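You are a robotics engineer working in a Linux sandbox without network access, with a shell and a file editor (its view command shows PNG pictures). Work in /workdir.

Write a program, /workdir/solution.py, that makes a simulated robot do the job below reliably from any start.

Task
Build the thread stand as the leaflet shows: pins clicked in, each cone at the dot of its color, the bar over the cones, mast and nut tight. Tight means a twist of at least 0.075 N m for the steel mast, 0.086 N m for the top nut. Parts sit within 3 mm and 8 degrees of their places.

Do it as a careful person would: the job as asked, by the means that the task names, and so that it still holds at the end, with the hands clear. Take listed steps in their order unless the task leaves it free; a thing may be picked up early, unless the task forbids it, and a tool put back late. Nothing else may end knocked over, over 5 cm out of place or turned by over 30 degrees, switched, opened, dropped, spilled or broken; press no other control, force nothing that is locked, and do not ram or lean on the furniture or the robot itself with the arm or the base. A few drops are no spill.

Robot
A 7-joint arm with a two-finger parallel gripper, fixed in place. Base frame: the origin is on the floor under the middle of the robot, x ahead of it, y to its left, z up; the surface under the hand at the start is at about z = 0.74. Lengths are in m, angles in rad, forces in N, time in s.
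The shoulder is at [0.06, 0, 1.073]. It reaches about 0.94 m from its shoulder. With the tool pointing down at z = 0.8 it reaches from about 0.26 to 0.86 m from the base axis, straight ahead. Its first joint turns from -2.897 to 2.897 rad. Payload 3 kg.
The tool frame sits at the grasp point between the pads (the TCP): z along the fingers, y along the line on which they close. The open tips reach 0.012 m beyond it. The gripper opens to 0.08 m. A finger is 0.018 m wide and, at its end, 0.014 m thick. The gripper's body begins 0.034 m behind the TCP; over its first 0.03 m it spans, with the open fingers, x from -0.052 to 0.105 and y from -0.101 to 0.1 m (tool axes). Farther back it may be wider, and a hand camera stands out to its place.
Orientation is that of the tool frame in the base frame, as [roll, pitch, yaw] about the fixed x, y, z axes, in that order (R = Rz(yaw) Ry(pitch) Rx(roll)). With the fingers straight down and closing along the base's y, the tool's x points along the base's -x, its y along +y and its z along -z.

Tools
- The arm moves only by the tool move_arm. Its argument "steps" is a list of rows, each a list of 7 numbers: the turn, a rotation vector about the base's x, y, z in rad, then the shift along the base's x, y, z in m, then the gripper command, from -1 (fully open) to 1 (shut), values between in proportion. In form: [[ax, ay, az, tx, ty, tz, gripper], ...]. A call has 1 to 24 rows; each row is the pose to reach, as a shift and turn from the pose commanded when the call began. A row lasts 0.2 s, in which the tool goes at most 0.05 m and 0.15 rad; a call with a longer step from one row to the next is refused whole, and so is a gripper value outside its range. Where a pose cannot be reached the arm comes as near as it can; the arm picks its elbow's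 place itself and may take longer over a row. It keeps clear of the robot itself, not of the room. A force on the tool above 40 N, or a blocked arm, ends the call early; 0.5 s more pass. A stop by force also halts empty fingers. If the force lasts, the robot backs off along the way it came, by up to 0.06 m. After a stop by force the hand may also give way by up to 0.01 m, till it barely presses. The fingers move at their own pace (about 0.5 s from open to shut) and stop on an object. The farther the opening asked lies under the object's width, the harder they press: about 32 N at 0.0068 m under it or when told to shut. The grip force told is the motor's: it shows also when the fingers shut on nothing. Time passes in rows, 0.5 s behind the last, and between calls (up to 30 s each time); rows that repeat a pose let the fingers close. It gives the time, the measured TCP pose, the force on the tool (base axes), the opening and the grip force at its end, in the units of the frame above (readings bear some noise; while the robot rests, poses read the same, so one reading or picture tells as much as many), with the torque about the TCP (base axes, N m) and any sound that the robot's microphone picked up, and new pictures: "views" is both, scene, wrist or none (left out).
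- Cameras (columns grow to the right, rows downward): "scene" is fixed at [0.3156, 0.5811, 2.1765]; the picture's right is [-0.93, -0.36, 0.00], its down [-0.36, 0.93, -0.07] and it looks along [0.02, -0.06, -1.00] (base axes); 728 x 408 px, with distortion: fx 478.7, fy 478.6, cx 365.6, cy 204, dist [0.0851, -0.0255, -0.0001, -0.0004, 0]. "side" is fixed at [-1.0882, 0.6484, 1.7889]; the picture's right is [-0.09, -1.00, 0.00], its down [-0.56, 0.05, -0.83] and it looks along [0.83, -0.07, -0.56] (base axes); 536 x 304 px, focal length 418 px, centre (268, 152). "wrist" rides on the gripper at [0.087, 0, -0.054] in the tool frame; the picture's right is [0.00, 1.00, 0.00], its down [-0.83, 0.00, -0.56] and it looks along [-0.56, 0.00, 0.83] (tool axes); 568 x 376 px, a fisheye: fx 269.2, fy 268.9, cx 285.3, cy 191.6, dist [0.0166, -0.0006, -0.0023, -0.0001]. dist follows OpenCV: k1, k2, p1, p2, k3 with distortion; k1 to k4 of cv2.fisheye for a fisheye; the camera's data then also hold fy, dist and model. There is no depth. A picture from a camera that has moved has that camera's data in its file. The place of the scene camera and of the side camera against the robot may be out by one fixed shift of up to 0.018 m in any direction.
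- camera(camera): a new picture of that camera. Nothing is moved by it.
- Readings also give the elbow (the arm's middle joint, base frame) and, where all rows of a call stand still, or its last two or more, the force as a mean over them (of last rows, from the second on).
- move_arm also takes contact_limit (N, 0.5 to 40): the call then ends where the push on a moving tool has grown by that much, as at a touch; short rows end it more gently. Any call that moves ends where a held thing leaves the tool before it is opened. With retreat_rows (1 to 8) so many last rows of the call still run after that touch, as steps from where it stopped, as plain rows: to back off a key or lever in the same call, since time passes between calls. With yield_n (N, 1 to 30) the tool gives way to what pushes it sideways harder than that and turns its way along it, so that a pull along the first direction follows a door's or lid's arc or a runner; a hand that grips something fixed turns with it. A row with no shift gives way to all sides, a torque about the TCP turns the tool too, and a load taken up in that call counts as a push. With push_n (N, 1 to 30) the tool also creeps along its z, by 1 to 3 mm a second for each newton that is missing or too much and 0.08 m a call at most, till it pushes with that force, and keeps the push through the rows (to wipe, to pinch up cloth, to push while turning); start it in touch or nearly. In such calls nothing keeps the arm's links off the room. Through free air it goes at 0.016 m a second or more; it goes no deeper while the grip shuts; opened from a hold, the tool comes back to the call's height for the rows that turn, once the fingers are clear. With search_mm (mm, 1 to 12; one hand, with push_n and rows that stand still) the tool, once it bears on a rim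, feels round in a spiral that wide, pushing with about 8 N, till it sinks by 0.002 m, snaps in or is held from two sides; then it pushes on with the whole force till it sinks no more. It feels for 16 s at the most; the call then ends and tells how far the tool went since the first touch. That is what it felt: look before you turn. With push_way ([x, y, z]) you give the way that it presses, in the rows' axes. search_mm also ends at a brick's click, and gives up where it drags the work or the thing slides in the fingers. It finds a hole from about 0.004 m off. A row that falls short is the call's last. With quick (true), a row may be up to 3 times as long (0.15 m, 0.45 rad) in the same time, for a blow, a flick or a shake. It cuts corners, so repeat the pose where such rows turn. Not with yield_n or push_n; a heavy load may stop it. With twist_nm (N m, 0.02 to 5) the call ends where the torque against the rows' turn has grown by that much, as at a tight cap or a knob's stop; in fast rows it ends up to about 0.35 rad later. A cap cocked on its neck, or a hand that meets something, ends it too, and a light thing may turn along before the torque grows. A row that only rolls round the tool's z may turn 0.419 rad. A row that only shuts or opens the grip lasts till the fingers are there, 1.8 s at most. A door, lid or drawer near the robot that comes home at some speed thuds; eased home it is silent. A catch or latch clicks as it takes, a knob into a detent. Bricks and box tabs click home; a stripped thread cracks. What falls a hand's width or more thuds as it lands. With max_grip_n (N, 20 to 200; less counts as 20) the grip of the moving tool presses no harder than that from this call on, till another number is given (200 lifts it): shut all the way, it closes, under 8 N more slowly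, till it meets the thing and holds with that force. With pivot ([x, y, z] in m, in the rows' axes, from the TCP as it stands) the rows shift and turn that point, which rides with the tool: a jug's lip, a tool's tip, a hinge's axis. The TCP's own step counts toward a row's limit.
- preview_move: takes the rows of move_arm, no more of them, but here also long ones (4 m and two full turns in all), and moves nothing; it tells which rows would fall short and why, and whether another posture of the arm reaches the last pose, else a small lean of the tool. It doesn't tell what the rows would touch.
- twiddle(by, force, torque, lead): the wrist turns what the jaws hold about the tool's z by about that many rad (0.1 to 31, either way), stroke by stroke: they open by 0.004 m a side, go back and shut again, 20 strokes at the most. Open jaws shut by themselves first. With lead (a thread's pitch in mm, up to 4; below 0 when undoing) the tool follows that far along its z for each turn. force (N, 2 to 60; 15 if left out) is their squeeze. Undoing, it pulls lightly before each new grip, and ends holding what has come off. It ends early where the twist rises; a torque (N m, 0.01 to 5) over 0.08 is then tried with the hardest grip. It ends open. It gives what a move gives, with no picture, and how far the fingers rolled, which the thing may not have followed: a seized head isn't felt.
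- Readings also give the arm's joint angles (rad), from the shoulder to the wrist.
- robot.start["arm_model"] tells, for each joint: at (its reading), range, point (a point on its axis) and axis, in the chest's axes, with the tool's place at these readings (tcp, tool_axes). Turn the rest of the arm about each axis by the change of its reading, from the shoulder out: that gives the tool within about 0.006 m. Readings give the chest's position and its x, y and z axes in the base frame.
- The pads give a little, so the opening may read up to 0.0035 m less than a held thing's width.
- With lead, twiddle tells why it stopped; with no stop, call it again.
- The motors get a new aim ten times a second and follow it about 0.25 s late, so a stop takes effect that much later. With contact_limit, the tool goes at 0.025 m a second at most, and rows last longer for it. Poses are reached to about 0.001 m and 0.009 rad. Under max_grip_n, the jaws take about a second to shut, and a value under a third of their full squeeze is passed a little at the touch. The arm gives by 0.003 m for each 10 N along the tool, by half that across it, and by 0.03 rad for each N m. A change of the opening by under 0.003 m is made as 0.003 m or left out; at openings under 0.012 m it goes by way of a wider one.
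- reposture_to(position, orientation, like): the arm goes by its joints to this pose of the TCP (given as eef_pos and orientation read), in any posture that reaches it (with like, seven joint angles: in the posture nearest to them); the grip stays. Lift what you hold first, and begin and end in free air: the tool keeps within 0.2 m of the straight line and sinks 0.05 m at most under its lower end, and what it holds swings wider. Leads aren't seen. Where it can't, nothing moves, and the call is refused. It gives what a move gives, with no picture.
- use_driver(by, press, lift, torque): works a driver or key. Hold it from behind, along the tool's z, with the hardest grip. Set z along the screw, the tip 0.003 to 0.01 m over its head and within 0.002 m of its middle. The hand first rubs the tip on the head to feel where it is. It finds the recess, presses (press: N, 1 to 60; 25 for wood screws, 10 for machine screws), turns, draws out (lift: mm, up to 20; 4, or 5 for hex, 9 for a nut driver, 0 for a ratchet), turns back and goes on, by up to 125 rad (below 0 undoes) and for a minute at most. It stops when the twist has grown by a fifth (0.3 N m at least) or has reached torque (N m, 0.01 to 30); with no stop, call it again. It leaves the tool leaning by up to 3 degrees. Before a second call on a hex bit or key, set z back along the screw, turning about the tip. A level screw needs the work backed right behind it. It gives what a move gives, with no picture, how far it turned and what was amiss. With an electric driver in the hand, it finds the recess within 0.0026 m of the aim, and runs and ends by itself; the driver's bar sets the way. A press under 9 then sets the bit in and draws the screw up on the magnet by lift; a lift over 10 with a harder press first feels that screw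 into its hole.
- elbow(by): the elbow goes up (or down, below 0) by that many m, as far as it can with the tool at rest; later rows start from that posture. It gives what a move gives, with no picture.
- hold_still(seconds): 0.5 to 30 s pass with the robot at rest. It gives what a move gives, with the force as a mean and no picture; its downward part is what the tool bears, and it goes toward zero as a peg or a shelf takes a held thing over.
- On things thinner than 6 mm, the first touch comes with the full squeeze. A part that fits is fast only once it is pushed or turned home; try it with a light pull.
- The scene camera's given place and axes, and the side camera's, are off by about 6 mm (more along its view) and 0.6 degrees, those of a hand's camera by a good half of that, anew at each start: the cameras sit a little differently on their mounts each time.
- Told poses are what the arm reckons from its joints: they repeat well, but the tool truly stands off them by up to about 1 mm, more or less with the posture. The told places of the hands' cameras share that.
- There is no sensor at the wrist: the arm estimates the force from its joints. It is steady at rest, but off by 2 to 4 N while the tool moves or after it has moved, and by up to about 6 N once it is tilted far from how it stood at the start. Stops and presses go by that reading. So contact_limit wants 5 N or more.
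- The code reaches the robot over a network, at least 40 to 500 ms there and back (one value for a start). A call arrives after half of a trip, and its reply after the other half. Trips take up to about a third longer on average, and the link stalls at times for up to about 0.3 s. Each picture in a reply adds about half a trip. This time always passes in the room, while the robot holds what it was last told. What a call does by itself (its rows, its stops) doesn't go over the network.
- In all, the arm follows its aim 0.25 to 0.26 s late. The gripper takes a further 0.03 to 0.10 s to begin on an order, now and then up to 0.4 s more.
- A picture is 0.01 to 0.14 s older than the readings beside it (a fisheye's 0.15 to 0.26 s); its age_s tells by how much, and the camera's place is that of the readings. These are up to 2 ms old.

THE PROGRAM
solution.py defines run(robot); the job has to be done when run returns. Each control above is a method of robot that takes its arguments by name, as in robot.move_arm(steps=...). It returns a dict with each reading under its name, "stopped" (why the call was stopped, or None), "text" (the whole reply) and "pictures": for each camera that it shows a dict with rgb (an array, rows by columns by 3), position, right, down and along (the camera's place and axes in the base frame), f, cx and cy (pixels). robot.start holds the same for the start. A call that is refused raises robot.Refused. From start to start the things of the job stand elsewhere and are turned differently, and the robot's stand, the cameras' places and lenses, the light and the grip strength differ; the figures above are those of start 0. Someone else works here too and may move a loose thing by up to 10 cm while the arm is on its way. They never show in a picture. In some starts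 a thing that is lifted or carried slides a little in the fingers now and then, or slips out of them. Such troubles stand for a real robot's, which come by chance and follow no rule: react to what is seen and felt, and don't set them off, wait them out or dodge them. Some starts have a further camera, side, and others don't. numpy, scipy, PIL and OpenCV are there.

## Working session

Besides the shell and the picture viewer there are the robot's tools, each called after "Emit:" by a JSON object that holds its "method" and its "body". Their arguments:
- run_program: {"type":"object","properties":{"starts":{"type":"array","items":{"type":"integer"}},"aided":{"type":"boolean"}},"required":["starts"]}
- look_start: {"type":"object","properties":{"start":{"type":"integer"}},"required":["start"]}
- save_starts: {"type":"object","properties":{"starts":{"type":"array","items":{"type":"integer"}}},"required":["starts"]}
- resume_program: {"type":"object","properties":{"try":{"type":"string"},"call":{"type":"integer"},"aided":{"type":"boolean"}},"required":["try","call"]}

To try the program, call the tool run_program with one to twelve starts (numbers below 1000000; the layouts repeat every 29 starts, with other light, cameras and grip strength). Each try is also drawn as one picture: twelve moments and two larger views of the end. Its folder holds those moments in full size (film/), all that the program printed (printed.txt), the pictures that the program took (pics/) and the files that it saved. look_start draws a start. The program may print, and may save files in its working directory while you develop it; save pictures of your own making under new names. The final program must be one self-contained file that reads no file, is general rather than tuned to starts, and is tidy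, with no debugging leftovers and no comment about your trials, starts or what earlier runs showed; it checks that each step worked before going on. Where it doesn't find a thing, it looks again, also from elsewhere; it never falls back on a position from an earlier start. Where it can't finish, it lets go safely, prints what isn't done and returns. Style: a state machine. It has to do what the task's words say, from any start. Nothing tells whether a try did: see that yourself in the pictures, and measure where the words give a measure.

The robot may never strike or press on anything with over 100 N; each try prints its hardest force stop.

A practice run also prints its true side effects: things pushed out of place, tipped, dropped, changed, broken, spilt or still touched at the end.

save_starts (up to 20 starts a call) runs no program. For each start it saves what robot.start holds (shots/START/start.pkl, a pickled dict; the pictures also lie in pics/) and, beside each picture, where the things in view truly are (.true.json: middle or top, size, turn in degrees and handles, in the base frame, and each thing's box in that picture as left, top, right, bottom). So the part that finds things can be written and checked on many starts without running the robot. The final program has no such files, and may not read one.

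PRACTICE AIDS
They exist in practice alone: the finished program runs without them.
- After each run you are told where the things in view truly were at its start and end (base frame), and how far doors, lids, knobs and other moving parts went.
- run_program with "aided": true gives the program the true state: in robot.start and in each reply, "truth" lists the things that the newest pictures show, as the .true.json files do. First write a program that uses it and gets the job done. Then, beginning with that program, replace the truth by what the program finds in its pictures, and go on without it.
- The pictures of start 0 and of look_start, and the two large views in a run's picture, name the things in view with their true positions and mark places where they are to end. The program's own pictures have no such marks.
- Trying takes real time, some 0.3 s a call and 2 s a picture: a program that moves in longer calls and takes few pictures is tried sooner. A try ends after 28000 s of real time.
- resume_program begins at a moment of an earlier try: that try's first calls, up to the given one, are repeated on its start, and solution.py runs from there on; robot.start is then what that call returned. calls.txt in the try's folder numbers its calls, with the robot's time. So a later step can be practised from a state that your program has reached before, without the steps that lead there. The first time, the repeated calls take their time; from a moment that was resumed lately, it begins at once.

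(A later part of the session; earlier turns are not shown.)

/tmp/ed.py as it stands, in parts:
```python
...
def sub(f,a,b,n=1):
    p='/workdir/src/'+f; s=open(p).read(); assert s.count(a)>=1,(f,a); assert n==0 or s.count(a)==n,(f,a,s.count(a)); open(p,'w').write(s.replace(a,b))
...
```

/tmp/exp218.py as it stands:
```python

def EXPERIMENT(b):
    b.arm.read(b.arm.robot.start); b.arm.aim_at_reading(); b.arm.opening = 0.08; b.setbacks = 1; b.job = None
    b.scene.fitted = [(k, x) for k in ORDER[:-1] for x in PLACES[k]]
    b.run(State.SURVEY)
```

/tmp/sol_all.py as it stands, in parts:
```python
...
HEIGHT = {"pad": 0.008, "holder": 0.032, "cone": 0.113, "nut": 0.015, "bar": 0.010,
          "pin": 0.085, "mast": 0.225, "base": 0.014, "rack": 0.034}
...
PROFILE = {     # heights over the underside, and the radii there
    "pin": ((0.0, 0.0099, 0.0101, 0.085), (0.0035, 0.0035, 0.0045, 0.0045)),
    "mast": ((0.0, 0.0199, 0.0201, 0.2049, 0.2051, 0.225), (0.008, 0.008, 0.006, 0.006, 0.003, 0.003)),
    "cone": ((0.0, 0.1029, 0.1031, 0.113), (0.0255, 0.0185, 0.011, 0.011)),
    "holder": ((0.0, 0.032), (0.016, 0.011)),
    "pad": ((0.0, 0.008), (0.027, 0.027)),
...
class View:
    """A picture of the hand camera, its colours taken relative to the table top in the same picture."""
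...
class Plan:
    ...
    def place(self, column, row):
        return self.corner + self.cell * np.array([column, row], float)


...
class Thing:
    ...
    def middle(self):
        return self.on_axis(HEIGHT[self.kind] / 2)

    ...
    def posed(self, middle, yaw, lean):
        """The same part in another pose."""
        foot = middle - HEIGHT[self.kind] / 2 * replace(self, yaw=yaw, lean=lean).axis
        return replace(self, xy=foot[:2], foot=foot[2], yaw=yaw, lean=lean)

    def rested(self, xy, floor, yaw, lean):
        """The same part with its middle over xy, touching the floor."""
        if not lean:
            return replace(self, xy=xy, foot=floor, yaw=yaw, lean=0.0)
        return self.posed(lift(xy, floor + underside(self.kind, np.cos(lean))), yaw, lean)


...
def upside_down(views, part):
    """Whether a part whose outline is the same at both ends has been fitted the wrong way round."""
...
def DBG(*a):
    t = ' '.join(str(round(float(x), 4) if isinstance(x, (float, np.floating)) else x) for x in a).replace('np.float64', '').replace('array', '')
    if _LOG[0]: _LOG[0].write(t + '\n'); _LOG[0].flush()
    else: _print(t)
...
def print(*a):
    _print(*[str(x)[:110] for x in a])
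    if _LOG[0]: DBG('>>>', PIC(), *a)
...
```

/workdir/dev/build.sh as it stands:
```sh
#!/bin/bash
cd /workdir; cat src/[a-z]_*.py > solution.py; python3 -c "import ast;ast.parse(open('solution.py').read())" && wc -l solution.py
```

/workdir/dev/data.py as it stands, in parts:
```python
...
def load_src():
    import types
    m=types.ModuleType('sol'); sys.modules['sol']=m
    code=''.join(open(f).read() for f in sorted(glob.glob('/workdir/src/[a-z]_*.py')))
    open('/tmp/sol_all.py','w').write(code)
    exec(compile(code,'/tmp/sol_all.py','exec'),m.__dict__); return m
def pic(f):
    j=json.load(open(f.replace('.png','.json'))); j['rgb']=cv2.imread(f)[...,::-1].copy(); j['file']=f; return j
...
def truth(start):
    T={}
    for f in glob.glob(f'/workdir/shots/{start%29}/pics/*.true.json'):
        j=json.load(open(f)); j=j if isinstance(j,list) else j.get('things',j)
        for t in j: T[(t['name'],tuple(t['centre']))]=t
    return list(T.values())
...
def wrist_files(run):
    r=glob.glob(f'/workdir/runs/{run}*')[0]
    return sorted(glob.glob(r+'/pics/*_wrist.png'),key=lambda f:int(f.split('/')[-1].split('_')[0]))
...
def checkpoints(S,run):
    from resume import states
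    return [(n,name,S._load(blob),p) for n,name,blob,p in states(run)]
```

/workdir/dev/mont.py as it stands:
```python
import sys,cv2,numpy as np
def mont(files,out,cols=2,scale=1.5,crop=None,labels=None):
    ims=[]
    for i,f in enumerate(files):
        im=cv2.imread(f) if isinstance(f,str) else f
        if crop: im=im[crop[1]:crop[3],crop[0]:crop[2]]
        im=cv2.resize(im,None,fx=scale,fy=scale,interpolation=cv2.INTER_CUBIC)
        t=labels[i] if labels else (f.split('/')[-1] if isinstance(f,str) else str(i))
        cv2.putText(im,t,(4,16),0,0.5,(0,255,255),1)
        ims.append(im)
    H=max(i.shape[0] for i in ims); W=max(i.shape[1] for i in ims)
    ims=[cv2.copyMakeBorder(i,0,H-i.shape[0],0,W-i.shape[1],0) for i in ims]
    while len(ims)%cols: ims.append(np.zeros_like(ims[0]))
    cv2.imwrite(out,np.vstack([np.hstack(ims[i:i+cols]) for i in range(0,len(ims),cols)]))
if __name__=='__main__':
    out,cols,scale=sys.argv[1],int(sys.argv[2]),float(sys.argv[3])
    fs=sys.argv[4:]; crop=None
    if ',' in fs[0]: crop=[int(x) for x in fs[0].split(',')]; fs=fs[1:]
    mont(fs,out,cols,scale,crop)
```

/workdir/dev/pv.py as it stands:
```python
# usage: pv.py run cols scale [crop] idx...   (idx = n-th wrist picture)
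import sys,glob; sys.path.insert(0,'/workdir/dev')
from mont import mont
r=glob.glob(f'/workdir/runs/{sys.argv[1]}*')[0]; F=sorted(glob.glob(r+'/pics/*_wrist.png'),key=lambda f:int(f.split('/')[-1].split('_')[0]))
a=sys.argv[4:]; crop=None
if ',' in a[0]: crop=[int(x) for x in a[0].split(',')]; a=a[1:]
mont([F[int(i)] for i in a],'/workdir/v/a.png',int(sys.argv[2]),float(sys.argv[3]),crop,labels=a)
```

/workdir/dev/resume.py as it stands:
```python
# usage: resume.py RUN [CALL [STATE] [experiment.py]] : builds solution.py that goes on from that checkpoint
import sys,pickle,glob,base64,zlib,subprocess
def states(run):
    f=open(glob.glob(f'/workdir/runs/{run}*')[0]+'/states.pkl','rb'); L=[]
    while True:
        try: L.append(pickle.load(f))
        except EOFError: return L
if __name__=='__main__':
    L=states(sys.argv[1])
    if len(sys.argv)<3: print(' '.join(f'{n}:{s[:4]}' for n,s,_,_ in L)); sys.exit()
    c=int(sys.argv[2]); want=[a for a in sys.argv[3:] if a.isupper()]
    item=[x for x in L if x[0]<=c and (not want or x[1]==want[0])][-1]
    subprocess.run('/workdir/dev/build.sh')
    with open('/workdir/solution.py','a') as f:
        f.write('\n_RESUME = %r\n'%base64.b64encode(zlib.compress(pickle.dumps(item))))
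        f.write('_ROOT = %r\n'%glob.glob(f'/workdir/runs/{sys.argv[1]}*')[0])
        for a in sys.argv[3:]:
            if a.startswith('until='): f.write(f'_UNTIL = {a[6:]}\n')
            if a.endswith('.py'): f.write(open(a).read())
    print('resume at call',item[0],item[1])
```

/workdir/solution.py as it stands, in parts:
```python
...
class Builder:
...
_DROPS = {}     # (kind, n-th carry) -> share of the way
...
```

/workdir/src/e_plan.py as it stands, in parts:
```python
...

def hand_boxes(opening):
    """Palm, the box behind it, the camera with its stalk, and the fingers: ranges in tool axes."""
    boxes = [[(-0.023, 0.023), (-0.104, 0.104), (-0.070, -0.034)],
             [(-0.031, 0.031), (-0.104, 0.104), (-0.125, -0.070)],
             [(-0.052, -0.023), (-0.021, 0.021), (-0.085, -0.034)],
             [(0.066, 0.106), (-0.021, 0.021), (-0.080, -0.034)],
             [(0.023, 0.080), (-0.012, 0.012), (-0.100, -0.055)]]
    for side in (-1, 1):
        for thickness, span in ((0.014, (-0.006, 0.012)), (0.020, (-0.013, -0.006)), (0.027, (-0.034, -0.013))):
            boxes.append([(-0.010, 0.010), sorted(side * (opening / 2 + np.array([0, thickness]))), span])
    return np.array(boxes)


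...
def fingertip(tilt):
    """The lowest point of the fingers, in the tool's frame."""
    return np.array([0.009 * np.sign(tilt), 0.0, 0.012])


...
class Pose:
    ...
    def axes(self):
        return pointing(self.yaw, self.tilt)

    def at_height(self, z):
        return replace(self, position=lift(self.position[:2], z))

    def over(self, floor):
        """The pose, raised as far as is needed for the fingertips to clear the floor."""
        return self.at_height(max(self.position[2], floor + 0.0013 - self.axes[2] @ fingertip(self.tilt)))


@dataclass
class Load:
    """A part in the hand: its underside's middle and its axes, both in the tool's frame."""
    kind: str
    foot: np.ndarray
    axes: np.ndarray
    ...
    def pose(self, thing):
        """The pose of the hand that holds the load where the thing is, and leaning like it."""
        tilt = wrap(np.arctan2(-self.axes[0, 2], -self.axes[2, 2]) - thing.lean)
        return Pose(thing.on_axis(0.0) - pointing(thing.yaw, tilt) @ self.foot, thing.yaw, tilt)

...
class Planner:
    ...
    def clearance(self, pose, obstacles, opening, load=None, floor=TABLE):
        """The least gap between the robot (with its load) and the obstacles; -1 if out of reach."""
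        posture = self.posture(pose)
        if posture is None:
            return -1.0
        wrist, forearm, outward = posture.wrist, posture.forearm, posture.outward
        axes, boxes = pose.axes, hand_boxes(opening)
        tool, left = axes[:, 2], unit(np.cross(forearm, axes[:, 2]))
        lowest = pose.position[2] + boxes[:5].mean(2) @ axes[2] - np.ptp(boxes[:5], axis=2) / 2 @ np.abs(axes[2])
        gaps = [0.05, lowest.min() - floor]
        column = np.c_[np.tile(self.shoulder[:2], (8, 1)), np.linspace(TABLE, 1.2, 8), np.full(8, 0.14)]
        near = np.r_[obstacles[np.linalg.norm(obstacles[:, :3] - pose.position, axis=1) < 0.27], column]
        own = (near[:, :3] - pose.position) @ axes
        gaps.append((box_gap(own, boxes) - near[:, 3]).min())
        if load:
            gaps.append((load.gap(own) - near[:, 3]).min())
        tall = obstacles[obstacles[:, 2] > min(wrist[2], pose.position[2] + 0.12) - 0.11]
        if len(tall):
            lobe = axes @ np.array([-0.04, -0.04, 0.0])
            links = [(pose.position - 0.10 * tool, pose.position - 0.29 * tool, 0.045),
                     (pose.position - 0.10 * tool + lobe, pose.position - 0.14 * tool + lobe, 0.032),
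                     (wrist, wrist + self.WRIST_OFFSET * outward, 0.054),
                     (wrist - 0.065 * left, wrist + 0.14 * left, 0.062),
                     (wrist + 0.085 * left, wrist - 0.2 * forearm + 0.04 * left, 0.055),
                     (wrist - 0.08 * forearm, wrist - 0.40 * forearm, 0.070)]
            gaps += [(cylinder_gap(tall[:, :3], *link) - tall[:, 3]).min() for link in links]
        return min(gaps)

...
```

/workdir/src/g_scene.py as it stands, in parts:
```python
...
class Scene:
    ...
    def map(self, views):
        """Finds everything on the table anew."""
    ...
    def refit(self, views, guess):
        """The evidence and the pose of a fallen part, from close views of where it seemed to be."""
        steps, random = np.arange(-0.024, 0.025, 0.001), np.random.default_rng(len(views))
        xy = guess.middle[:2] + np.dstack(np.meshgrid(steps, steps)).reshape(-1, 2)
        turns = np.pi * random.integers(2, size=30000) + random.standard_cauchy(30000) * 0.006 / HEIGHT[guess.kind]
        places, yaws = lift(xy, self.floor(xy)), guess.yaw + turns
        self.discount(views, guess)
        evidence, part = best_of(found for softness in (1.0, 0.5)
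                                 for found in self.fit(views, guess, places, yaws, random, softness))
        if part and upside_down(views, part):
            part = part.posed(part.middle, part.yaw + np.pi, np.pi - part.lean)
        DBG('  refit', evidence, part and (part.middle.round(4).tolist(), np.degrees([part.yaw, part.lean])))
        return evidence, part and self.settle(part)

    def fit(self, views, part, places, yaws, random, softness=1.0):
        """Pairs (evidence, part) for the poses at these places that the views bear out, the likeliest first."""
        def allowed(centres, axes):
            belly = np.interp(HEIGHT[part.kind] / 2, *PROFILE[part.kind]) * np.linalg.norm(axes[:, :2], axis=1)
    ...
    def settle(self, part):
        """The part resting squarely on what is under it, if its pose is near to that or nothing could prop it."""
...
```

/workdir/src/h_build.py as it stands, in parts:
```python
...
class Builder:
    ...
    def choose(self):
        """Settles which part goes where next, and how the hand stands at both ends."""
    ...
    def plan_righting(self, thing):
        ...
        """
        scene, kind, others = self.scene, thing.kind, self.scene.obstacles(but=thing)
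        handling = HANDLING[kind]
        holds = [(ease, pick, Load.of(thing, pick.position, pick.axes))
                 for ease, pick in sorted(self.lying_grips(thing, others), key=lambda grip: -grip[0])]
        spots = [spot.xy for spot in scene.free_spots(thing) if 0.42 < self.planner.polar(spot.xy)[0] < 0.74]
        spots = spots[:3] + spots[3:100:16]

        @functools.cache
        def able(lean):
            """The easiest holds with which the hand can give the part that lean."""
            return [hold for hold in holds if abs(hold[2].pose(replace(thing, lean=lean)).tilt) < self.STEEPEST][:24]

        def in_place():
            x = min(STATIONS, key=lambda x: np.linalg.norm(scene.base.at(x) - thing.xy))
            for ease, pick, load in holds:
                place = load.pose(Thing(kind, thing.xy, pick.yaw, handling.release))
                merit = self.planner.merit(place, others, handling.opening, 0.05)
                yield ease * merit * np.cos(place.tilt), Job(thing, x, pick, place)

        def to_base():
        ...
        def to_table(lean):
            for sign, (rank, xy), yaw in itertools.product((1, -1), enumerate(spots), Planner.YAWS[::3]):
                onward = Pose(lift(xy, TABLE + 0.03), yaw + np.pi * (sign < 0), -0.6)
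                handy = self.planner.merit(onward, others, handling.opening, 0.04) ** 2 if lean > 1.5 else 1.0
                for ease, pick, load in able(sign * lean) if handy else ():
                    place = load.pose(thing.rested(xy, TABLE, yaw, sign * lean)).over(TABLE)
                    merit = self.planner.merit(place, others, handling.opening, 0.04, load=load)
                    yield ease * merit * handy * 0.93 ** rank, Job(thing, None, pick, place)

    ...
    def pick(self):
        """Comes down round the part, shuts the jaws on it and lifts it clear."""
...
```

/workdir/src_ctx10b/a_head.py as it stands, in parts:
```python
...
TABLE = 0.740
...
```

Emit:
{"method": "resume_program", "body": {"try": "051_start218", "call": 538}}

```text
start 218: the program ran to its end; ended at 3106 s after 403 calls; force stops 0; side effects: none; picture: runs/056_start218/film.png
truly, at the start (base frame, m): thread stand base middle [0.505, 0.317, 0.754], turned -45.0 degrees; felt pad middle [0.269, 0.436, 0.744], turned 61.0 degrees; cone holder middle [0.318, 0.374, 0.756], turned -126.0 degrees; yellow thread cone middle [0.713, 0.068, 0.796], turned 110.0 degrees; felt pad middle [0.15, 0.646, 0.744], turned -18.0 degrees; cone holder middle [0.202, 0.499, 0.756], turned -35.0 degrees; green thread cone middle [0.635, 0.126, 0.796], turned 105.0 degrees; felt pad middle [0.366, 0.508, 0.744], turned 9.0 degrees; cone holder middle [0.456, 0.213, 0.756], turned -39.0 degrees; red thread cone middle [0.556, 0.035, 0.796], turned -103.0 degrees; felt pad middle [0.313, 0.768, 0.744], turned -45.0 degrees; cone holder middle [0.649, 0.405, 0.756], turned 121.0 degrees; blue thread cone middle [0.755, 0.324, 0.796], turned 63.0 degrees; thread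 guide bar middle [0.359, 0.217, 0.745], turned -39.0 degrees; spool pin middle [0.465, 0.547, 0.788], turned -60.0 degrees; spool pin middle [0.444, 0.583, 0.788], turned -60.0 degrees
truly, at the end (base frame, m): thread stand base middle [0.505, 0.316, 0.754], turned -45.0 degrees; felt pad middle [0.417, 0.405, 0.758], turned 66.0 degrees; yellow thread cone middle [0.417, 0.405, 0.818], turned -155.0 degrees; felt pad middle [0.544, 0.278, 0.758], turned -23.0 degrees; green thread cone middle [0.467, 0.356, 0.818], turned 90.0 degrees; felt pad middle [0.466, 0.356, 0.758], turned 31.0 degrees; red thread cone middle [0.544, 0.279, 0.818], turned 152.0 degrees; felt pad middle [0.593, 0.228, 0.758], turned 58.0 degrees; blue thread cone middle [0.592, 0.229, 0.818], turned 9.0 degrees; thread guide bar middle [0.505, 0.316, 0.964], turned 135.0 degrees; steel mast middle [0.505, 0.316, 0.866], turned -93.0 degrees; top nut middle [0.522, 0.107, 0.749], turned 24.0 degrees; pink thread cone middle [0.643, 0.007, 0.796], turned -45.0 degrees; black thread cone middle [0.785, 0.148, 0.796], turned -45.0 degrees
fit: the nut did not find its place
fit: the nut did not find its place
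fit: the nut did not find its place
fit: the nut did not find its place
fit: the nut did not find its place
fit: the nut did not find its place
```

```bash
cd /workdir; sed 's/base(.*leaf/leaf/' runs/056_start218/debug.txt | cut -c1-160 | grep -v unw | grep -E "refit|==|survey|>>>"; python3 dev/resume.py 056_start218 | cut -c1-900; python3 dev/pv.py 056_start218 4 0.8 23 24 25 26; python3 - <<'E'
import sys; sys.path.insert(0,'/workdir/dev')
from data import *
print([t for t in truth(15) if 'nut' in t['name']])
E
```

```text
survey c53/p23 leaf(0.675,0.513,308) cone(0.785,0.149) cone(0.644,0.007) nut(0.552,0.106)
  refit 0.5524 ([0.5496, 0.1069, 0.7555], ([22.74, 33.25]))
== nut 0.0 from [0.55 0.11] r 0.50 tilt -8/-8 lean 0 merit 0.72 rel 58 -> 29 
>>> c84/p32 fit: the nut did not find its place
>>> c97/p33 fit: the nut did not find its place
survey c150/p67 leaf(0.675,0.513,308) cone(0.785,0.149) cone(0.644,0.007) nut(0.551,0.106)
  refit 0.562 ([0.55, 0.107, 0.7543], ([-84.22, 167.61]))
== nut None from [0.55 0.11] r 0.50 tilt -16/-16 lean 180 merit 0.55 rel 38 -> -73 [0.52 0.11]
survey c219/p108 leaf(0.675,0.513,308) cone(0.644,0.007) cone(0.785,0.149) nut(0.523,0.105)
  refit 0.5561 ([0.5217, 0.1059, 0.7552], ([169.54,  33.94]))
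== nut 0.0 from [0.52 0.1 ] r 0.48 tilt -8/-8 lean 0 merit 0.76 rel 7 -> 29 
>>> c251/p117 fit: the nut did not find its place
>>> c264/p118 fit: the nut did not find its place
survey c317/p152 leaf(0.675,0.513,308) cone(0.644,0.007) cone(0.785,0.149) hold(0.274,0.201) nut(0.523,0.106)
  refit 0.5546 ([0.5217, 0.107, 0.7553], ([48.15, 38.62]))
== nut 0.0 from [0.52 0.11] r 0.48 tilt -8/-8 lean 0 merit 0.77 rel 7 -> 29 
>>> c349/p161 fit: the nut did not find its place
>>> c362/p162 fit: the nut did not find its place
survey c417/p198 leaf(0.675,0.513,308) cone(0.644,0.007) cone(0.785,0.149) nut(0.523,0.106)
  refit 0.5501 ([0.5213, 0.107, 0.7554], ([164.63,  36.7 ]))
== nut 0.0 from [0.52 0.11] r 0.48 tilt -8/-8 lean 0 merit 0.77 rel 7 -> 29 
27:SURV 53:SEEK 60:CHOO 60:INSP 64:PICK 72:CARR 75:FIT 84:RECO 86:CARR 88:FIT 97:RECO 99:SET_ 109:RECO 112:SURV 150:SEEK 158:CHOO 158:PICK 167:SET_ 177:RECO 180:SURV 219:SEEK 227:CHOO 227:INSP 231:PICK 239:CARR 242:FIT 251:RECO 253:CARR 255:FIT 264:RECO 266:SET_ 276:RECO 279:SURV 317:SEEK 325:CHOO 325:INSP 329:PICK 337:CARR 340:FIT 349:RECO 351:CARR 353:FIT 362:RECO 364:SET_ 374:RECO 377:SURV 417:SEEK 425:CHOO 425:INSP 429:PICK
[]
```

View /workdir/v/a.png

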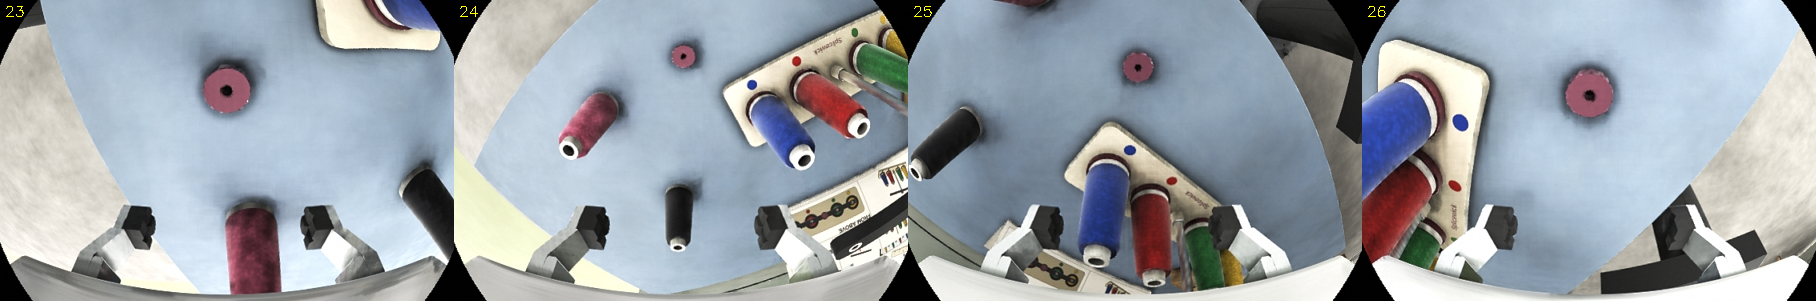

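```bash
cd /workdir && grep -l "top nut" shots/*/pics/*.true.json runs/*/truth.jsonl 2>/dev/null | head -3; grep -h "top nut" runs/*/truth.jsonl | head -3; grep -n 'nut' src/[a-y]_*.py | cut -c1-170
cat > /tmp/nutfit.py <<'E'
import sys,time; sys.path.insert(0,'/workdir/dev')
from data import *
from dataclasses import replace
S=load_src()
if len(sys.argv)>1:
    H=float(sys.argv[1]); S.HEIGHT['nut']=H; S.PROFILE['nut']=((0.0,H),(0.0135,0.0135))
for run,true in (('055_start218',[90,90,90,180]),('056_start218',[180]*5)):
    C=checkpoints(S,run); F=wrist_files(run); k=0
    for (n,name,b,p),(n2,_,b2,p2) in zip(C,C[1:]):
        if name=='SEEK':
            nut=[t for t in b2.scene.loose if t.kind=='nut'][0]; b2.scene.loose.remove(nut)
            g=S.Thing('nut',nut.middle[:2]); g=replace(g,origin=g)
            V=[S.View(pic(F[i-1]),b.scene.mount,b.scene.table,0.08) for i in range(p2-3,p2+1)]
            print(run,true[k],end=''); k+=1
            e,f=b2.scene.refit(V,g); print('        ->',np.degrees(f.lean))
E
python3 /tmp/nutfit.py 0.018
```

```text
src/a_head.py:1:"""Builds the thread stand: mast, pins, felt pads, cone holders, cones, guide bar, top nut.
src/a_head.py:35:HEIGHT = {"pad": 0.008, "holder": 0.032, "cone": 0.113, "nut": 0.015, "bar": 0.010,
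src/a_head.py:37:RADIUS = {"pad": 0.027, "holder": 0.016, "cone": 0.0255, "nut": 0.0135,
src/a_head.py:45:    "nut": ((0.0, 0.015), (0.0135, 0.0135)),
src/a_head.py:48:         "holder": np.radians(99), "pad": np.radians(90), "nut": np.radians(90)}
src/a_head.py:50:DISCS = ("pad", "nut")                                      # flat and red
src/a_head.py:73:    "nut": Handling(0.017, 0.045, 0.027, 0.0, PLATE + 0.225, PLATE + 0.215, PLATE + 0.215),
src/a_head.py:75:ORDER = ("mast", "pin", "pad", "holder", "cone", "bar", "nut")      # the steps of the leaflet
src/a_head.py:76:PLACES = {kind: (0.0,) if kind in ("mast", "bar", "nut") else STATIONS for kind in ORDER}
src/a_head.py:79:    "cone": (0.088, 0.075), "holder": (0.018,), "pad": (0.004,), "nut": (0.0075,),
src/a_head.py:81:THREAD_PITCH = {"mast": 1.25, "nut": 1.0}   # mm
src/c_find.py:64:SIGHT_HEIGHT = {"pad": 0.006, "holder": 0.032, "cone": 0.113, "nut": 0.009}
src/d_measure.py:41:    """Where a pad, holder, cone or nut stands, by its hole or, for the nut, by its outline."""
src/d_measure.py:42:    if thing.kind == "nut":
src/d_measure.py:43:        return find_spot(view, thing.xy, thing.foot + HEIGHT["nut"] / 2, RADIUS["nut"], reach, REDNESS, 0.15)
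src/d_seek.py:131:    if part.kind == "nut":
src/d_seek.py:132:        return hole(HEIGHT["nut"], part.axis) > hole(0.0, -part.axis)
src/g_scene.py:128:        for kind in ("cone", "pad", "holder", "nut"):
src/g_scene.py:274:        if part.kind == "nut" and room(part, self.obstacles()) > 0.003:
src/g_scene.py:275:            lean = min((0.0, LYING["nut"], np.pi), key=lambda lean: abs(lean - part.lean))
src/g_scene.py:301:        if kind == "nut":       # its outline may merge with the red cone's, but it hides the black bar round the stud
src/g_scene.py:302:            DBG('  nut', view.sample(lift(part.xy + 0.006 * circle(8), part.foot + 0.002))[:, 2].min())
src/h_build.py:242:        for nut in scene.candidates("nut", 0.0) if scene.step == "nut" else ():
src/h_build.py:243:            # From afar, the nut looks much the same on its side or on its head.
src/h_build.py:244:            scene.loose.remove(nut)
src/h_build.py:245:            evidence, found = scene.refit(self.close_views(nut), replace(nut, origin=nut))
src/h_build.py:246:            scene.loose.append(found if evidence > 0.25 and found.lean > 1.0 else nut)
src/h_build.py:248:            if part.kind in ("bar", "nut") and part.kind == scene.step and self.look_at_fitted(part.kind, 0.0):
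src/h_build.py:311:        bar_can_turn = "nut" in (kind, scene.slack) and self.alignments < self.MOST_ALIGNMENTS
src/h_build.py:490:        return [(lift([thing.xy], thing.top), circle(16))] if thing.kind in ("bar", "nut") else []
src/h_build.py:777:        self.travel(self.planner.within_reach(Pose(lift(xy, self.scene.seated("nut", 0.0).top + 0.04), yaw)))
src/h_build.py:811:        if kind in ("bar", "nut"):
src/h_build.py:822:            if scene.sits(view, kind, station) and (kind != "nut" or scene.track_bar(view)):
055_start218 90  refit 0.5235 ([0.7371, -0.1474, 0.7536], ([270.47,  72.15]))
        -> 90.0
055_start218 90  refit 0.467 ([0.7367, -0.1494, 0.7532], ([268.81,  90.29]))
        -> 90.0
055_start218 90  refit 0.4324 ([0.7586, 0.013, 0.7524], ([83.34, 84.09]))
        -> 90.0
055_start218 180  refit 0.5544 ([0.7507, -0.0077, 0.753], ([-102.8 ,  159.59]))
        -> 180.0
056_start218 180  refit 0.5368 ([0.55, 0.1071, 0.7541], ([-81.07, 171.29]))
        -> 180.0
056_start218 180  refit 0.5355 ([0.5498, 0.1071, 0.7524], ([250.29, 175.16]))
        -> 180.0
056_start218 180  refit 0.5381 ([0.5219, 0.1056, 0.7519], ([-93.54, 174.19]))
        -> 180.0
056_start218 180  refit 0.549 ([0.5215, 0.1066, 0.7519], ([228.01, 175.65]))
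        -> 180.0
056_start218 180  refit 0.5528 ([0.5214, 0.1068, 0.7525], ([252.  , 169.69]))
        -> 180.0
```

```bash
cd /workdir && sed -i 's/H=float(sys.argv\[1\]); .*/H,R=map(float,sys.argv[1:3]); S.HEIGHT["nut"]=H; S.RADIUS["nut"]=R; S.PROFILE["nut"]=((0.0,H),(R,R))/' /tmp/nutfit.py && (python3 /tmp/nutfit.py 0.018 0.014 | grep refit > /tmp/o1 & python3 /tmp/nutfit.py 0.018 0.0145 | grep refit > /tmp/o2; wait; cat /tmp/o1; echo; cat /tmp/o2)
```

```text
055_start218 90  refit 0.4813 ([0.7369, -0.1472, 0.7541], ([273.08,  72.36]))
055_start218 90  refit 0.4584 ([0.7366, -0.1503, 0.7527], ([-91.63,  85.86]))
055_start218 90  refit 0.4199 ([0.7587, 0.0124, 0.7525], ([82.08, 87.01]))
055_start218 180  refit 0.5578 ([0.7501, -0.0075, 0.7523], ([252.02, 161.08]))
056_start218 180  refit 0.5314 ([0.5498, 0.1071, 0.7513], ([-150.25,  173.98]))
056_start218 180  refit 0.5405 ([0.5494, 0.1073, 0.7507], ([-148.61,  174.18]))
056_start218 180  refit 0.5599 ([0.5215, 0.1059, 0.7504], ([185.61, 174.45]))
056_start218 180  refit 0.5613 ([0.5214, 0.1071, 0.7507], ([148.19, 173.9 ]))
056_start218 180  refit 0.5679 ([0.5212, 0.107, 0.7506], ([-171.73,  175.89]))

055_start218 90  refit 0.4256 ([0.7369, -0.1469, 0.7545], ([-86.12,  73.11]))
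055_start218 90  refit 0.4354 ([0.7368, -0.1503, 0.7531], ([269.56,  86.3 ]))
055_start218 90  refit 0.3809 ([0.7586, 0.0123, 0.753], ([83.93, 87.03]))
055_start218 180  refit 0.5557 ([0.7503, -0.0069, 0.7495], ([250.16, 169.63]))
056_start218 180  refit 0.543 ([0.5503, 0.1074, 0.7494], ([102.38, 173.37]))
056_start218 180  refit 0.5509 ([0.5499, 0.1081, 0.7498], ([ 84.32, 169.36]))
056_start218 180  refit 0.5695 ([0.5221, 0.1066, 0.749], ([ 84.18, 173.29]))
056_start218 180  refit 0.5681 ([0.5219, 0.1073, 0.749], ([ 86.81, 175.38]))
056_start218 180  refit 0.5818 ([0.5219, 0.108, 0.7496], ([ 83.11, 169.86]))
```

```bash
cd /workdir && python3 - <<'E'
import sys; sys.path.insert(0,'dev')
from ed import *
sub('a_head.py','"nut": 0.015, "bar"','"nut": 0.018, "bar"')
sub('a_head.py','"nut": 0.0135,\n','"nut": 0.014,\n')
sub('a_head.py','"nut": ((0.0, 0.015), (0.0135, 0.0135))','"nut": ((0.0, 0.018), (0.014, 0.014))')
sub('a_head.py','"nut": (0.0075,)','"nut": (0.009,)')
sub('g_scene.py','''        if part and upside_down(views, part):
            part = part.posed(part.middle, part.yaw + np.pi, np.pi - part.lean)
        DBG('  refit', evidence, part and (part.middle.round(4).tolist(), np.degrees([part.yaw, part.lean])))
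        return evidence, part and self.settle(part)
''','''        DBG('  refit', evidence, part and (part.middle.round(4).tolist(), np.degrees([part.yaw, part.lean])))
        part = part and self.settle(part)
        if part and upside_down(views, part):
            part = self.settle(part.posed(part.middle, part.yaw + np.pi, np.pi - part.lean))
        return evidence, part
''')
sub('e_plan.py','''        return self.at_height(max(self.position[2], floor + 0.0013 - self.axes[2] @ fingertip(self.tilt)))
''','''        return self.at_height(max(self.position[2], floor + 0.0013 - self.axes[2] @ fingertip(self.tilt)))

    @property
    def lowest(self):
        """How far down the palm and the camera reach."""
        boxes, upward = hand_boxes(0.0)[:5], self.axes[2]
        return self.position[2] + (boxes.mean(2) @ upward - np.ptp(boxes, axis=2) / 2 @ np.abs(upward)).min()
''')
sub('e_plan.py','''        lowest = pose.position[2] + boxes[:5].mean(2) @ axes[2] - np.ptp(boxes[:5], axis=2) / 2 @ np.abs(axes[2])
        gaps = [0.05, lowest.min() - floor]
''','''        gaps = [0.05, pose.lowest - floor]
''')
sub('h_build.py','''        @functools.cache
        def able(lean):
            """The easiest holds with which the hand can give the part that lean."""
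            return [hold for hold in holds if abs(hold[2].pose(replace(thing, lean=lean)).tilt) < self.STEEPEST][:24]
''','''        def resting(load, xy, yaw, lean):
            return load.pose(thing.rested(xy, TABLE, yaw, lean)).over(TABLE)

        @functools.cache
        def able(lean):
            """The easiest holds with which the hand can give the part that lean."""
            poses = [resting(load, thing.xy, 0.0, lean) for _, _, load in holds]
            return [hold for hold, pose in zip(holds, poses)
                    if abs(pose.tilt) < self.STEEPEST and pose.lowest > TABLE + 0.002][:24]
''')
sub('h_build.py','''                    place = load.pose(thing.rested(xy, TABLE, yaw, sign * lean)).over(TABLE)
''','''                    place = resting(load, xy, yaw, sign * lean)
''')
sub('e_plan.py','''def hand_boxes(opening):
''','''@functools.lru_cache
def hand_boxes(opening):
''')
E
python3 /tmp/nutfit.py | grep -c -- '->'; cat > /tmp/right.py <<'E'
# replays every CHOOSE that had a fallen part, with the present planner
import sys,time; sys.path.insert(0,'/workdir/dev')
from data import *
S=load_src(); out=[]
S.DBG=lambda *a:out.append(' '.join(map(str,a)))
for r in sorted(glob.glob('/workdir/runs/04[4-9]*')+glob.glob('/workdir/runs/05[2-9]*')):
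    run=r.split('/')[-1]
    try: C=checkpoints(S,run)
    except Exception as e: continue
    k=0
    for i,(n,name,b,p) in enumerate(C):
        if name=='CHOOSE' and any(t.lean for t in b.scene.loose) and k<3:
            k+=1; b.__dict__.setdefault('vain_grips',[]); out.clear(); t=time.time()
            try: st=b.choose().name
            except S.Setback as e: st=str(e)
            j=C[i+1][2].job if i+1<len(C) else None
            print(run,n,st,out[-1][:75] if out else '','%.0fs'%(time.time()-t),'| was',C[i+1][1] if j else '', np.degrees([j.pick.tilt,j.place.tilt]).round() if j else '',flush=True)
E
timeout 560 python3 /tmp/right.py
```

```text
9
046_start1 74 PICK == mast None from [0.79 0.33] r 0.80 tilt 12/12 lean 91 merit 0.28 rel 26 - 2s | was PICK [-45.  46.]
046_start1 117 PICK == mast 0.0 from [0.72 0.35] r 0.75 tilt -25/66 lean 91 merit 0.25 rel -124 1s | was PICK [-25.  66.]
046_start18 74 PICK == mast None from [0.79 0.33] r 0.80 tilt 12/12 lean 91 merit 0.28 rel 26 - 2s | was PICK [-45.  46.]
046_start18 117 PICK == mast 0.0 from [0.72 0.35] r 0.75 tilt -25/66 lean 91 merit 0.25 rel -124 1s | was PICK [-25.  66.]
047_start18 74 PICK == mast None from [0.79 0.33] r 0.80 tilt 12/12 lean 91 merit 0.28 rel 26 - 2s | was PICK [12. 12.]
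047_start18 125 PICK == mast 0.0 from [0.6  0.56] r 0.78 tilt -35/56 lean 91 merit 0.32 rel 134  4s | was PICK [-35.  56.]
048_start215 149 PICK == pin 0.055 from [0.37 0.37] r 0.48 tilt -40/50 lean 90 merit 0.26 rel -71 5s | was PICK [-40.  50.]
048_start215 224 PICK == pin 0.055 from [0.3  0.52] r 0.57 tilt -35/56 lean 91 merit 0.06 rel 125 2s | was PICK [-35.  56.]
048_start215 287 PICK == pin 0.055 from [0.41 0.35] r 0.49 tilt -40/50 lean 90 merit 0.41 rel 101 7s | was PICK [-40.  50.]
048_start216 1019 DRAG == holder None from [0.46 0.47] r 0.61 tilt -55/-55 lean 99 merit -0.77 rel 4s | was DRAG [-45. -45.]
048_start216 1140 ALIGN  0s | was ALIGN [-45. -45.]
048_start216 1152 DRAG == holder None from [0.65 0.28] r 0.65 tilt -50/-50 lean 55 merit -0.79 rel 4s | was DRAG [-45. -45.]
049_start215 122 PICK == pin -0.055 from [0.36 0.42] r 0.52 tilt -25/-30 lean 6 merit 0.49 rel 30 4s | was PICK [-25. -30.]
052_start218 120 PICK == pin None from [0.49 0.43] r 0.61 tilt 16/16 lean 90 merit 0.43 rel 143 - 11s | was  
054_start218 57 PICK == nut None from [0.55 0.11] r 0.50 tilt -16/-16 lean 180 merit 0.45 rel 32 8s | was INSPECT [-8. -8.]
054_start218 110 PICK == nut None from [0.55 0.11] r 0.50 tilt 20/-47 lean 180 merit 0.04 rel 93  5s | was INSPECT [-12. -12.]
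054_start218 164 PICK == nut None from [0.55 0.11] r 0.50 tilt -45/22 lean 180 merit 0.04 rel -72 5s | was PICK [ 20. -47.]
055_start218 289 PICK == nut None from [ 0.74 -0.15] r 0.69 tilt -40/-12 lean 118 merit 0.60 rel  3s | was PICK [-35.  -7.]
055_start218 363 PICK == nut None from [ 0.74 -0.14] r 0.69 tilt -45/24 lean 83 merit 0.26 rel -8 1s | was PICK [-45.  23.]
055_start218 430 DRAG == nut None from [0.76 0.02] r 0.70 tilt -20/-20 lean 82 merit -0.76 rel 47 3s | was DRAG [-4. -4.]
056_start218 158 PICK == nut None from [0.55 0.11] r 0.50 tilt -16/-16 lean 180 merit 0.54 rel 38 9s | was PICK [-16. -16.]
```

```bash
cd /workdir && cat > /tmp/flip.py <<'E'
import sys,time; sys.path.insert(0,'/workdir/dev')
from data import *
from dataclasses import replace
S=load_src(); S.DBG=lambda *a:None
for run in ['056_start218','052_start221','052_start223','052_start224','048_start204','048_start207','048_start210','045_start110']:
    b=[c for c in checkpoints(S,run) if c[1]=='CHOOSE' and c[2].scene.step=='nut'][0][2]; b.scene.skew=0.0
    nut=[t for t in b.scene.loose if t.kind=='nut'][0]; b.scene.loose.remove(nut); xy=nut.xy; print(run,end=': ')
    for k in range(1,5):
        b.setbacks=k; o=replace(nut,xy=xy); t=replace(o,origin=o).rested(xy,0.74,0.3,np.pi); b.scene.loose.append(t)
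        st=b.choose(); j=b.job; b.scene.loose.remove(t)
        print(st.name,xy.round(2),np.degrees([j.pick.tilt,j.place.tilt]).round(),end='; ')
        if abs(j.pick.tilt-j.place.tilt)>0.5: break
        xy=j.place.position[:2]
    print(flush=True)
E
timeout 500 python3 /tmp/flip.py
```

```text
056_start218: PICK [0.55 0.11] [ 20. -47.]; 
052_start221: PICK [ 0.37 -0.07] [-45.  22.]; 
052_start223: PICK [0.43 0.16] [-45.  22.]; 
052_start224: PICK [0.5  0.13] [-45.  22.]; 
048_start204: PICK [0.54 0.02] [-45.  22.]; 
048_start207: PICK [0.42 0.25] [-30. -30.]; PICK [0.45 0.22] [-20. -20.]; PICK [0.45 0.19] [ 20. -47.]; 
048_start210: PICK [ 0.51 -0.1 ] [-45.  22.]; 
045_start110: PICK [0.5  0.07] [-45.  22.]; 
```

```bash
cd /workdir; python3 dev/resume.py 052_start218 30 CHOOSE until=430 /tmp/exp218.py
```

```text
2733 solution.py
resume at call 27 CHOOSE
```

Emit:
{"method": "resume_program", "body": {"try": "051_start218", "call": 538}}

```text
start 218: the program ran to its end; ended at 2524 s after 208 calls; force stops 0; side effects: none; picture: runs/057_start218/film.png
truly, at the start (base frame, m): thread stand base middle [0.505, 0.317, 0.754], turned -45.0 degrees; felt pad middle [0.269, 0.436, 0.744], turned 61.0 degrees; cone holder middle [0.318, 0.374, 0.756], turned -126.0 degrees; yellow thread cone middle [0.713, 0.068, 0.796], turned 110.0 degrees; felt pad middle [0.15, 0.646, 0.744], turned -18.0 degrees; cone holder middle [0.202, 0.499, 0.756], turned -35.0 degrees; green thread cone middle [0.635, 0.126, 0.796], turned 105.0 degrees; felt pad middle [0.366, 0.508, 0.744], turned 9.0 degrees; cone holder middle [0.456, 0.213, 0.756], turned -39.0 degrees; red thread cone middle [0.556, 0.035, 0.796], turned -103.0 degrees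; felt pad middle [0.313, 0.768, 0.744], turned -45.0 degrees; cone holder middle [0.649, 0.405, 0.756], turned 121.0 degrees; blue thread cone middle [0.755, 0.324, 0.796], turned 63.0 degrees; thread guide bar middle [0.359, 0.217, 0.745], turned -39.0 degrees; spool pin middle [0.465, 0.547, 0.788], turned -60.0 degrees; spool pin middle [0.444, 0.583, 0.788], turned -60.0 degrees
truly, at the end (base frame, m): thread stand base middle [0.505, 0.316, 0.754], turned -45.0 degrees; felt pad middle [0.417, 0.405, 0.758], turned 66.0 degrees; yellow thread cone middle [0.416, 0.405, 0.818], turned -155.0 degrees; felt pad middle [0.544, 0.278, 0.758], turned -23.0 degrees; green thread cone middle [0.466, 0.356, 0.818], turned 90.0 degrees; felt pad middle [0.466, 0.356, 0.758], turned 31.0 degrees; red thread cone middle [0.544, 0.279, 0.818], turned 152.0 degrees; felt pad middle [0.593, 0.228, 0.758], turned 58.0 degrees; blue thread cone middle [0.592, 0.229, 0.818], turned 9.0 degrees; thread guide bar middle [0.505, 0.316, 0.964], turned 137.0 degrees; steel mast middle [0.505, 0.316, 0.866], turned -91.0 degrees; top nut middle [0.505, 0.316, 0.978], turned 68.0 degrees
set_down: the nut slipped out of the fingers
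The stand is built.
```

```bash
cd /workdir; cp -r src src_ctx11a; sed 's/base(.*leaf/leaf/' runs/057_start218/debug.txt | cut -c1-160 | grep -v unw; sed -n 135,215p src/c_find.py; ls /tmp/*.py | tr '\n' ' '; grep -l _DROPS /tmp/*.py dev/*.py
```

```text
survey c53/p23 leaf(0.675,0.513,308) cone(0.785,0.149) cone(0.644,0.007) nut(0.551,0.106)
  refit 0.5476 ([0.5504, 0.1077, 0.751], ([-102.74,   10.06]))
== nut None from [0.55 0.11] r 0.50 tilt -16/-16 lean 180 merit 0.46 rel 35 -> -73 [0.52 0.11]
  there True c62/p28
  at [-0.13 -0.15 -0.32] swivel 2
  grip 0.027 44.0 c68/p29
  over [ 0.12 -0.37  2.58] swivel 1
  lowered [ 0.12  0.23 -0.22] 
survey c108/p52 leaf(0.675,0.513,308) cone(0.785,0.149) cone(0.644,0.007) nut(0.522,0.106)
  refit 0.5432 ([0.5212, 0.1064, 0.7501], ([-39.37, 176.15]))
== nut None from [0.52 0.11] r 0.47 tilt 20/-47 lean 180 merit 0.20 rel 98 -> 105 [0.49 0.11]
  there True c118/p57
  at [ 0.22 -0.02 -0.15] swivel 2
  grip 0.027 44.1 c124/p58
   !! 126 move_arm thud stopped in row 17: the held thing left the tool; the commanded pose is now the measured one
>>> c127/p58 set_down: the nut slipped out of the fingers
survey c169/p92 leaf(0.675,0.513,308) cone(0.785,0.149) cone(0.644,0.007) nut(0.577,-0.055)
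  refit 0.4474 ([0.5763, -0.0549, 0.7494], ([158.35,   4.55]))
== nut 0.0 from [ 0.58 -0.06] r 0.52 tilt -4/-4 lean 0 merit 0.71 rel 16 -> 29 
  seen [0.45 0.8 ]
  redness 0.4664 12
  there True c181/p99
  at [0.8  0.17 0.6 ] swivel 4
  grip 0.0263 44.2 c187/p100
  base 4 [-0.28  0.27  0.04]
  arrive c190/p101 0.0263
  over [-0.61 -0.07  2.9 ] swivel -2
  lowered [-0.41  0.03 -0.1 ] 
  search [ 1.37  2.35 -3.5 ]  
  quarter 6.5036 None
  twiddle [ 0.57 -0.54 -1.2 ] 10.001 None None
  twiddle [ 0.17 -0.14 -2.2 ] 10.001 None None
  twiddle [ 0.17 -0.74 -1.6 ] 10.001 None None
  base 4 [ 0.39  0.11 -0.03]
  nut 0.5992
  done c219/p102 2459.4 skew 0.1
  twiddle [ 0.2  -0.67 -1.4 ] 6.109 None the twist at the wrist rose to the torque asked for
  base 4 [ 0.15 -0.38  0.01]
  nut 0.5992
  done c232/p103 2518.6 skew 2.0
>>> c235/p103 The stand is built.
def table_outline(plan):
    """The corners of as much of the table top as the plan shows."""
    bare = (plan.seen & (np.abs(plan.colours[..., 1:]).max(-1) < 0.1)).astype(np.uint8)
    _, labels, stats, _ = cv2.connectedComponentsWithStats(cv2.morphologyEx(bare, cv2.MORPH_OPEN, np.ones((7, 7))))
    cells = np.argwhere(labels == 1 + stats[1:, cv2.CC_STAT_AREA].argmax())[:, ::-1]
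    return cv2.convexHull((plan.corner + plan.cell * cells).astype(np.float32))


def stencils(kind, along, across):
    """Two sets of weights over a thing's own plane: on it, and on the bare table round it."""
    if kind == "leaflet":
        half_length, half_width = LEAFLET_SIZE[0] / 2, 0.012
        across = across - half_width
    else:
        half_length, half_width = np.array(SIZE[kind]) / 2
    past_end, past_side = np.abs(along) - half_length, np.abs(across) - half_width
    gap = 0.010 if kind == "rack" else 0.002
    inside = (past_end < 0) & (past_side < 0)
    ends = (past_end > gap) & (past_end < gap + 0.014) & (past_side < 0)
    sides = (past_side > gap) & (past_side < gap + 0.014) & (past_end < 0)
    if kind == "leaflet":
        sides &= across < 0
    return inside / inside.sum(), 0.35 * ends / ends.sum() + 0.65 * sides / sides.sum()


def find_long(plan, kind, avoid=(), least=0.25):
    """The best fit of a thing's outline in a plan, or None."""
    shrink = 2
    cell = plan.cell * shrink
    stuff = material(kind, plan.colours)
    bare = ramp(np.abs(plan.colours[..., 1]), 0.25, 0.1) * (1 - stuff) * plan.seen
    table = np.round((table_outline(plan) - plan.corner) / plan.cell).astype(np.int32)
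    stuff *= cv2.fillConvexPoly(np.full_like(stuff, 0.6), table, 1.0)       # the floor counts less
    for thing in avoid:
        length, width = np.array(SIZE[thing.kind]) / 2 + 0.012
        corners = thing.at(length * np.array([1, 1, -1, -1]), width * np.array([1, -1, -1, 1]))
        cv2.fillConvexPoly(stuff, np.round((corners - plan.corner) / plan.cell).astype(np.int32), 0.0)
    maps = [cv2.blur(image.astype(np.float32), (3, 3))[::shrink, ::shrink] for image in (stuff, bare)]
    half = int((0.24 if kind == "leaflet" else SIZE[kind][0] / 2 + 0.04) / cell)
    grid = np.dstack(np.meshgrid(*[np.arange(-half, half + 1) * cell] * 2))
    best, found = least, None
    for yaw in np.radians(np.arange(0, 360 if kind == "leaflet" else 180, 2)):
        weights = stencils(kind, *np.moveaxis(grid @ turn2(yaw), -1, 0))
        on, off = (cv2.filter2D(image, -1, kernel.astype(np.float32), borderType=cv2.BORDER_CONSTANT)
                   for image, kernel in zip(maps, weights))
        _, score, _, (column, row) = cv2.minMaxLoc(on * on * off)
        if score > best:
            best, found = score, Thing(kind, plan.place(column * shrink, row * shrink), yaw)
    return found

/tmp/a.py /tmp/c1.py /tmp/clean.py /tmp/e1.py /tmp/e10.py /tmp/e11.py /tmp/e12.py /tmp/e13.py /tmp/e14.py /tmp/e15.py /tmp/e16.py /tmp/e2.py /tmp/e20.py /tmp/e21.py /tmp/e22.py /tmp/e3.py /tmp/e4.py /tmp/e5.py /tmp/e6.py /tmp/e7.py /tmp/e8.py /tmp/e9.py /tmp/ed.py /tmp/exp218.py /tmp/exp224.py /tmp/far.py /tmp/far2.py /tmp/far3.py /tmp/far4.py /tmp/far5.py /tmp/far6.py /tmp/flip.py /tmp/nutchk.py /tmp/nutfit.py /tmp/nuthole.py /tmp/ov.py /tmp/padexp.py /tmp/pt.py /tmp/right.py /tmp/s1.py /tmp/sol_all.py /tmp/t1.py /tmp/t2.py /tmp/t3.py /tmp/t4.py /tmp/t5.py /tmp/t6.py /tmp/t7.py /tmp/t8.py /tmp/x1.py /tmp/x2.py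 /tmp/x3.py /tmp/x4.py /tmp/sol_all.py
/tmp/x3.py
dev/exp_drop.py
```

```bash
cd /workdir && cat dev/exp_drop.py | head -20; dev/build.sh && cat >> solution.py <<'E'

def SETUP(robot):
    rng = np.random.default_rng(int(robot.start['pictures']['wrist']['rgb'].astype(np.int64).sum()))
    key = ('bar' if rng.random() < 0.6 else 'nut', 0)
    _DROPS[key] = rng.uniform(0.2, 0.95)
    DBG('>>> test drop', _DROPS)
    Builder.MOST_SETBACKS = property(lambda b: 3 if b.scene.step == 'bar' else 6)
E
```

```text
def EXPERIMENT(b):
    rng = np.random.default_rng(int(abs(b.arm.position).sum() * 1e6) % 100000)
    import os; DBG(os.getcwd(), os.path.exists('/workdir/runs/032_start10/pics'))
    b.explore()
    sc = b.scene
    for kind in ("mast", "pin", "pin", "holder", "cone", "pad", "nut"):
        try:
            x = rng.choice(PLACES[kind]); places = b.place_grips(kind, x, sc)
            things = [t for t in sc.loose if t.kind == kind]
            merit, b.job = best_of(b.match(t, x, b.pick_grips(t, sc.obstacles(but=t)), places) for t in things[:2])
            if not merit: continue
            _DROPS[kind, _CARRIES.get(kind, 0)] = rng.uniform(0.1, 0.85)
            DBG('==', kind, _DROPS)
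            b.inspect(); b.pick(); b.carry()
            b.let_go()
        except Setback as e:
            DBG('   setback', e)
            b.load = None
        b.arm.set_jaws(0.08); b.unwind()
2733 solution.py
```

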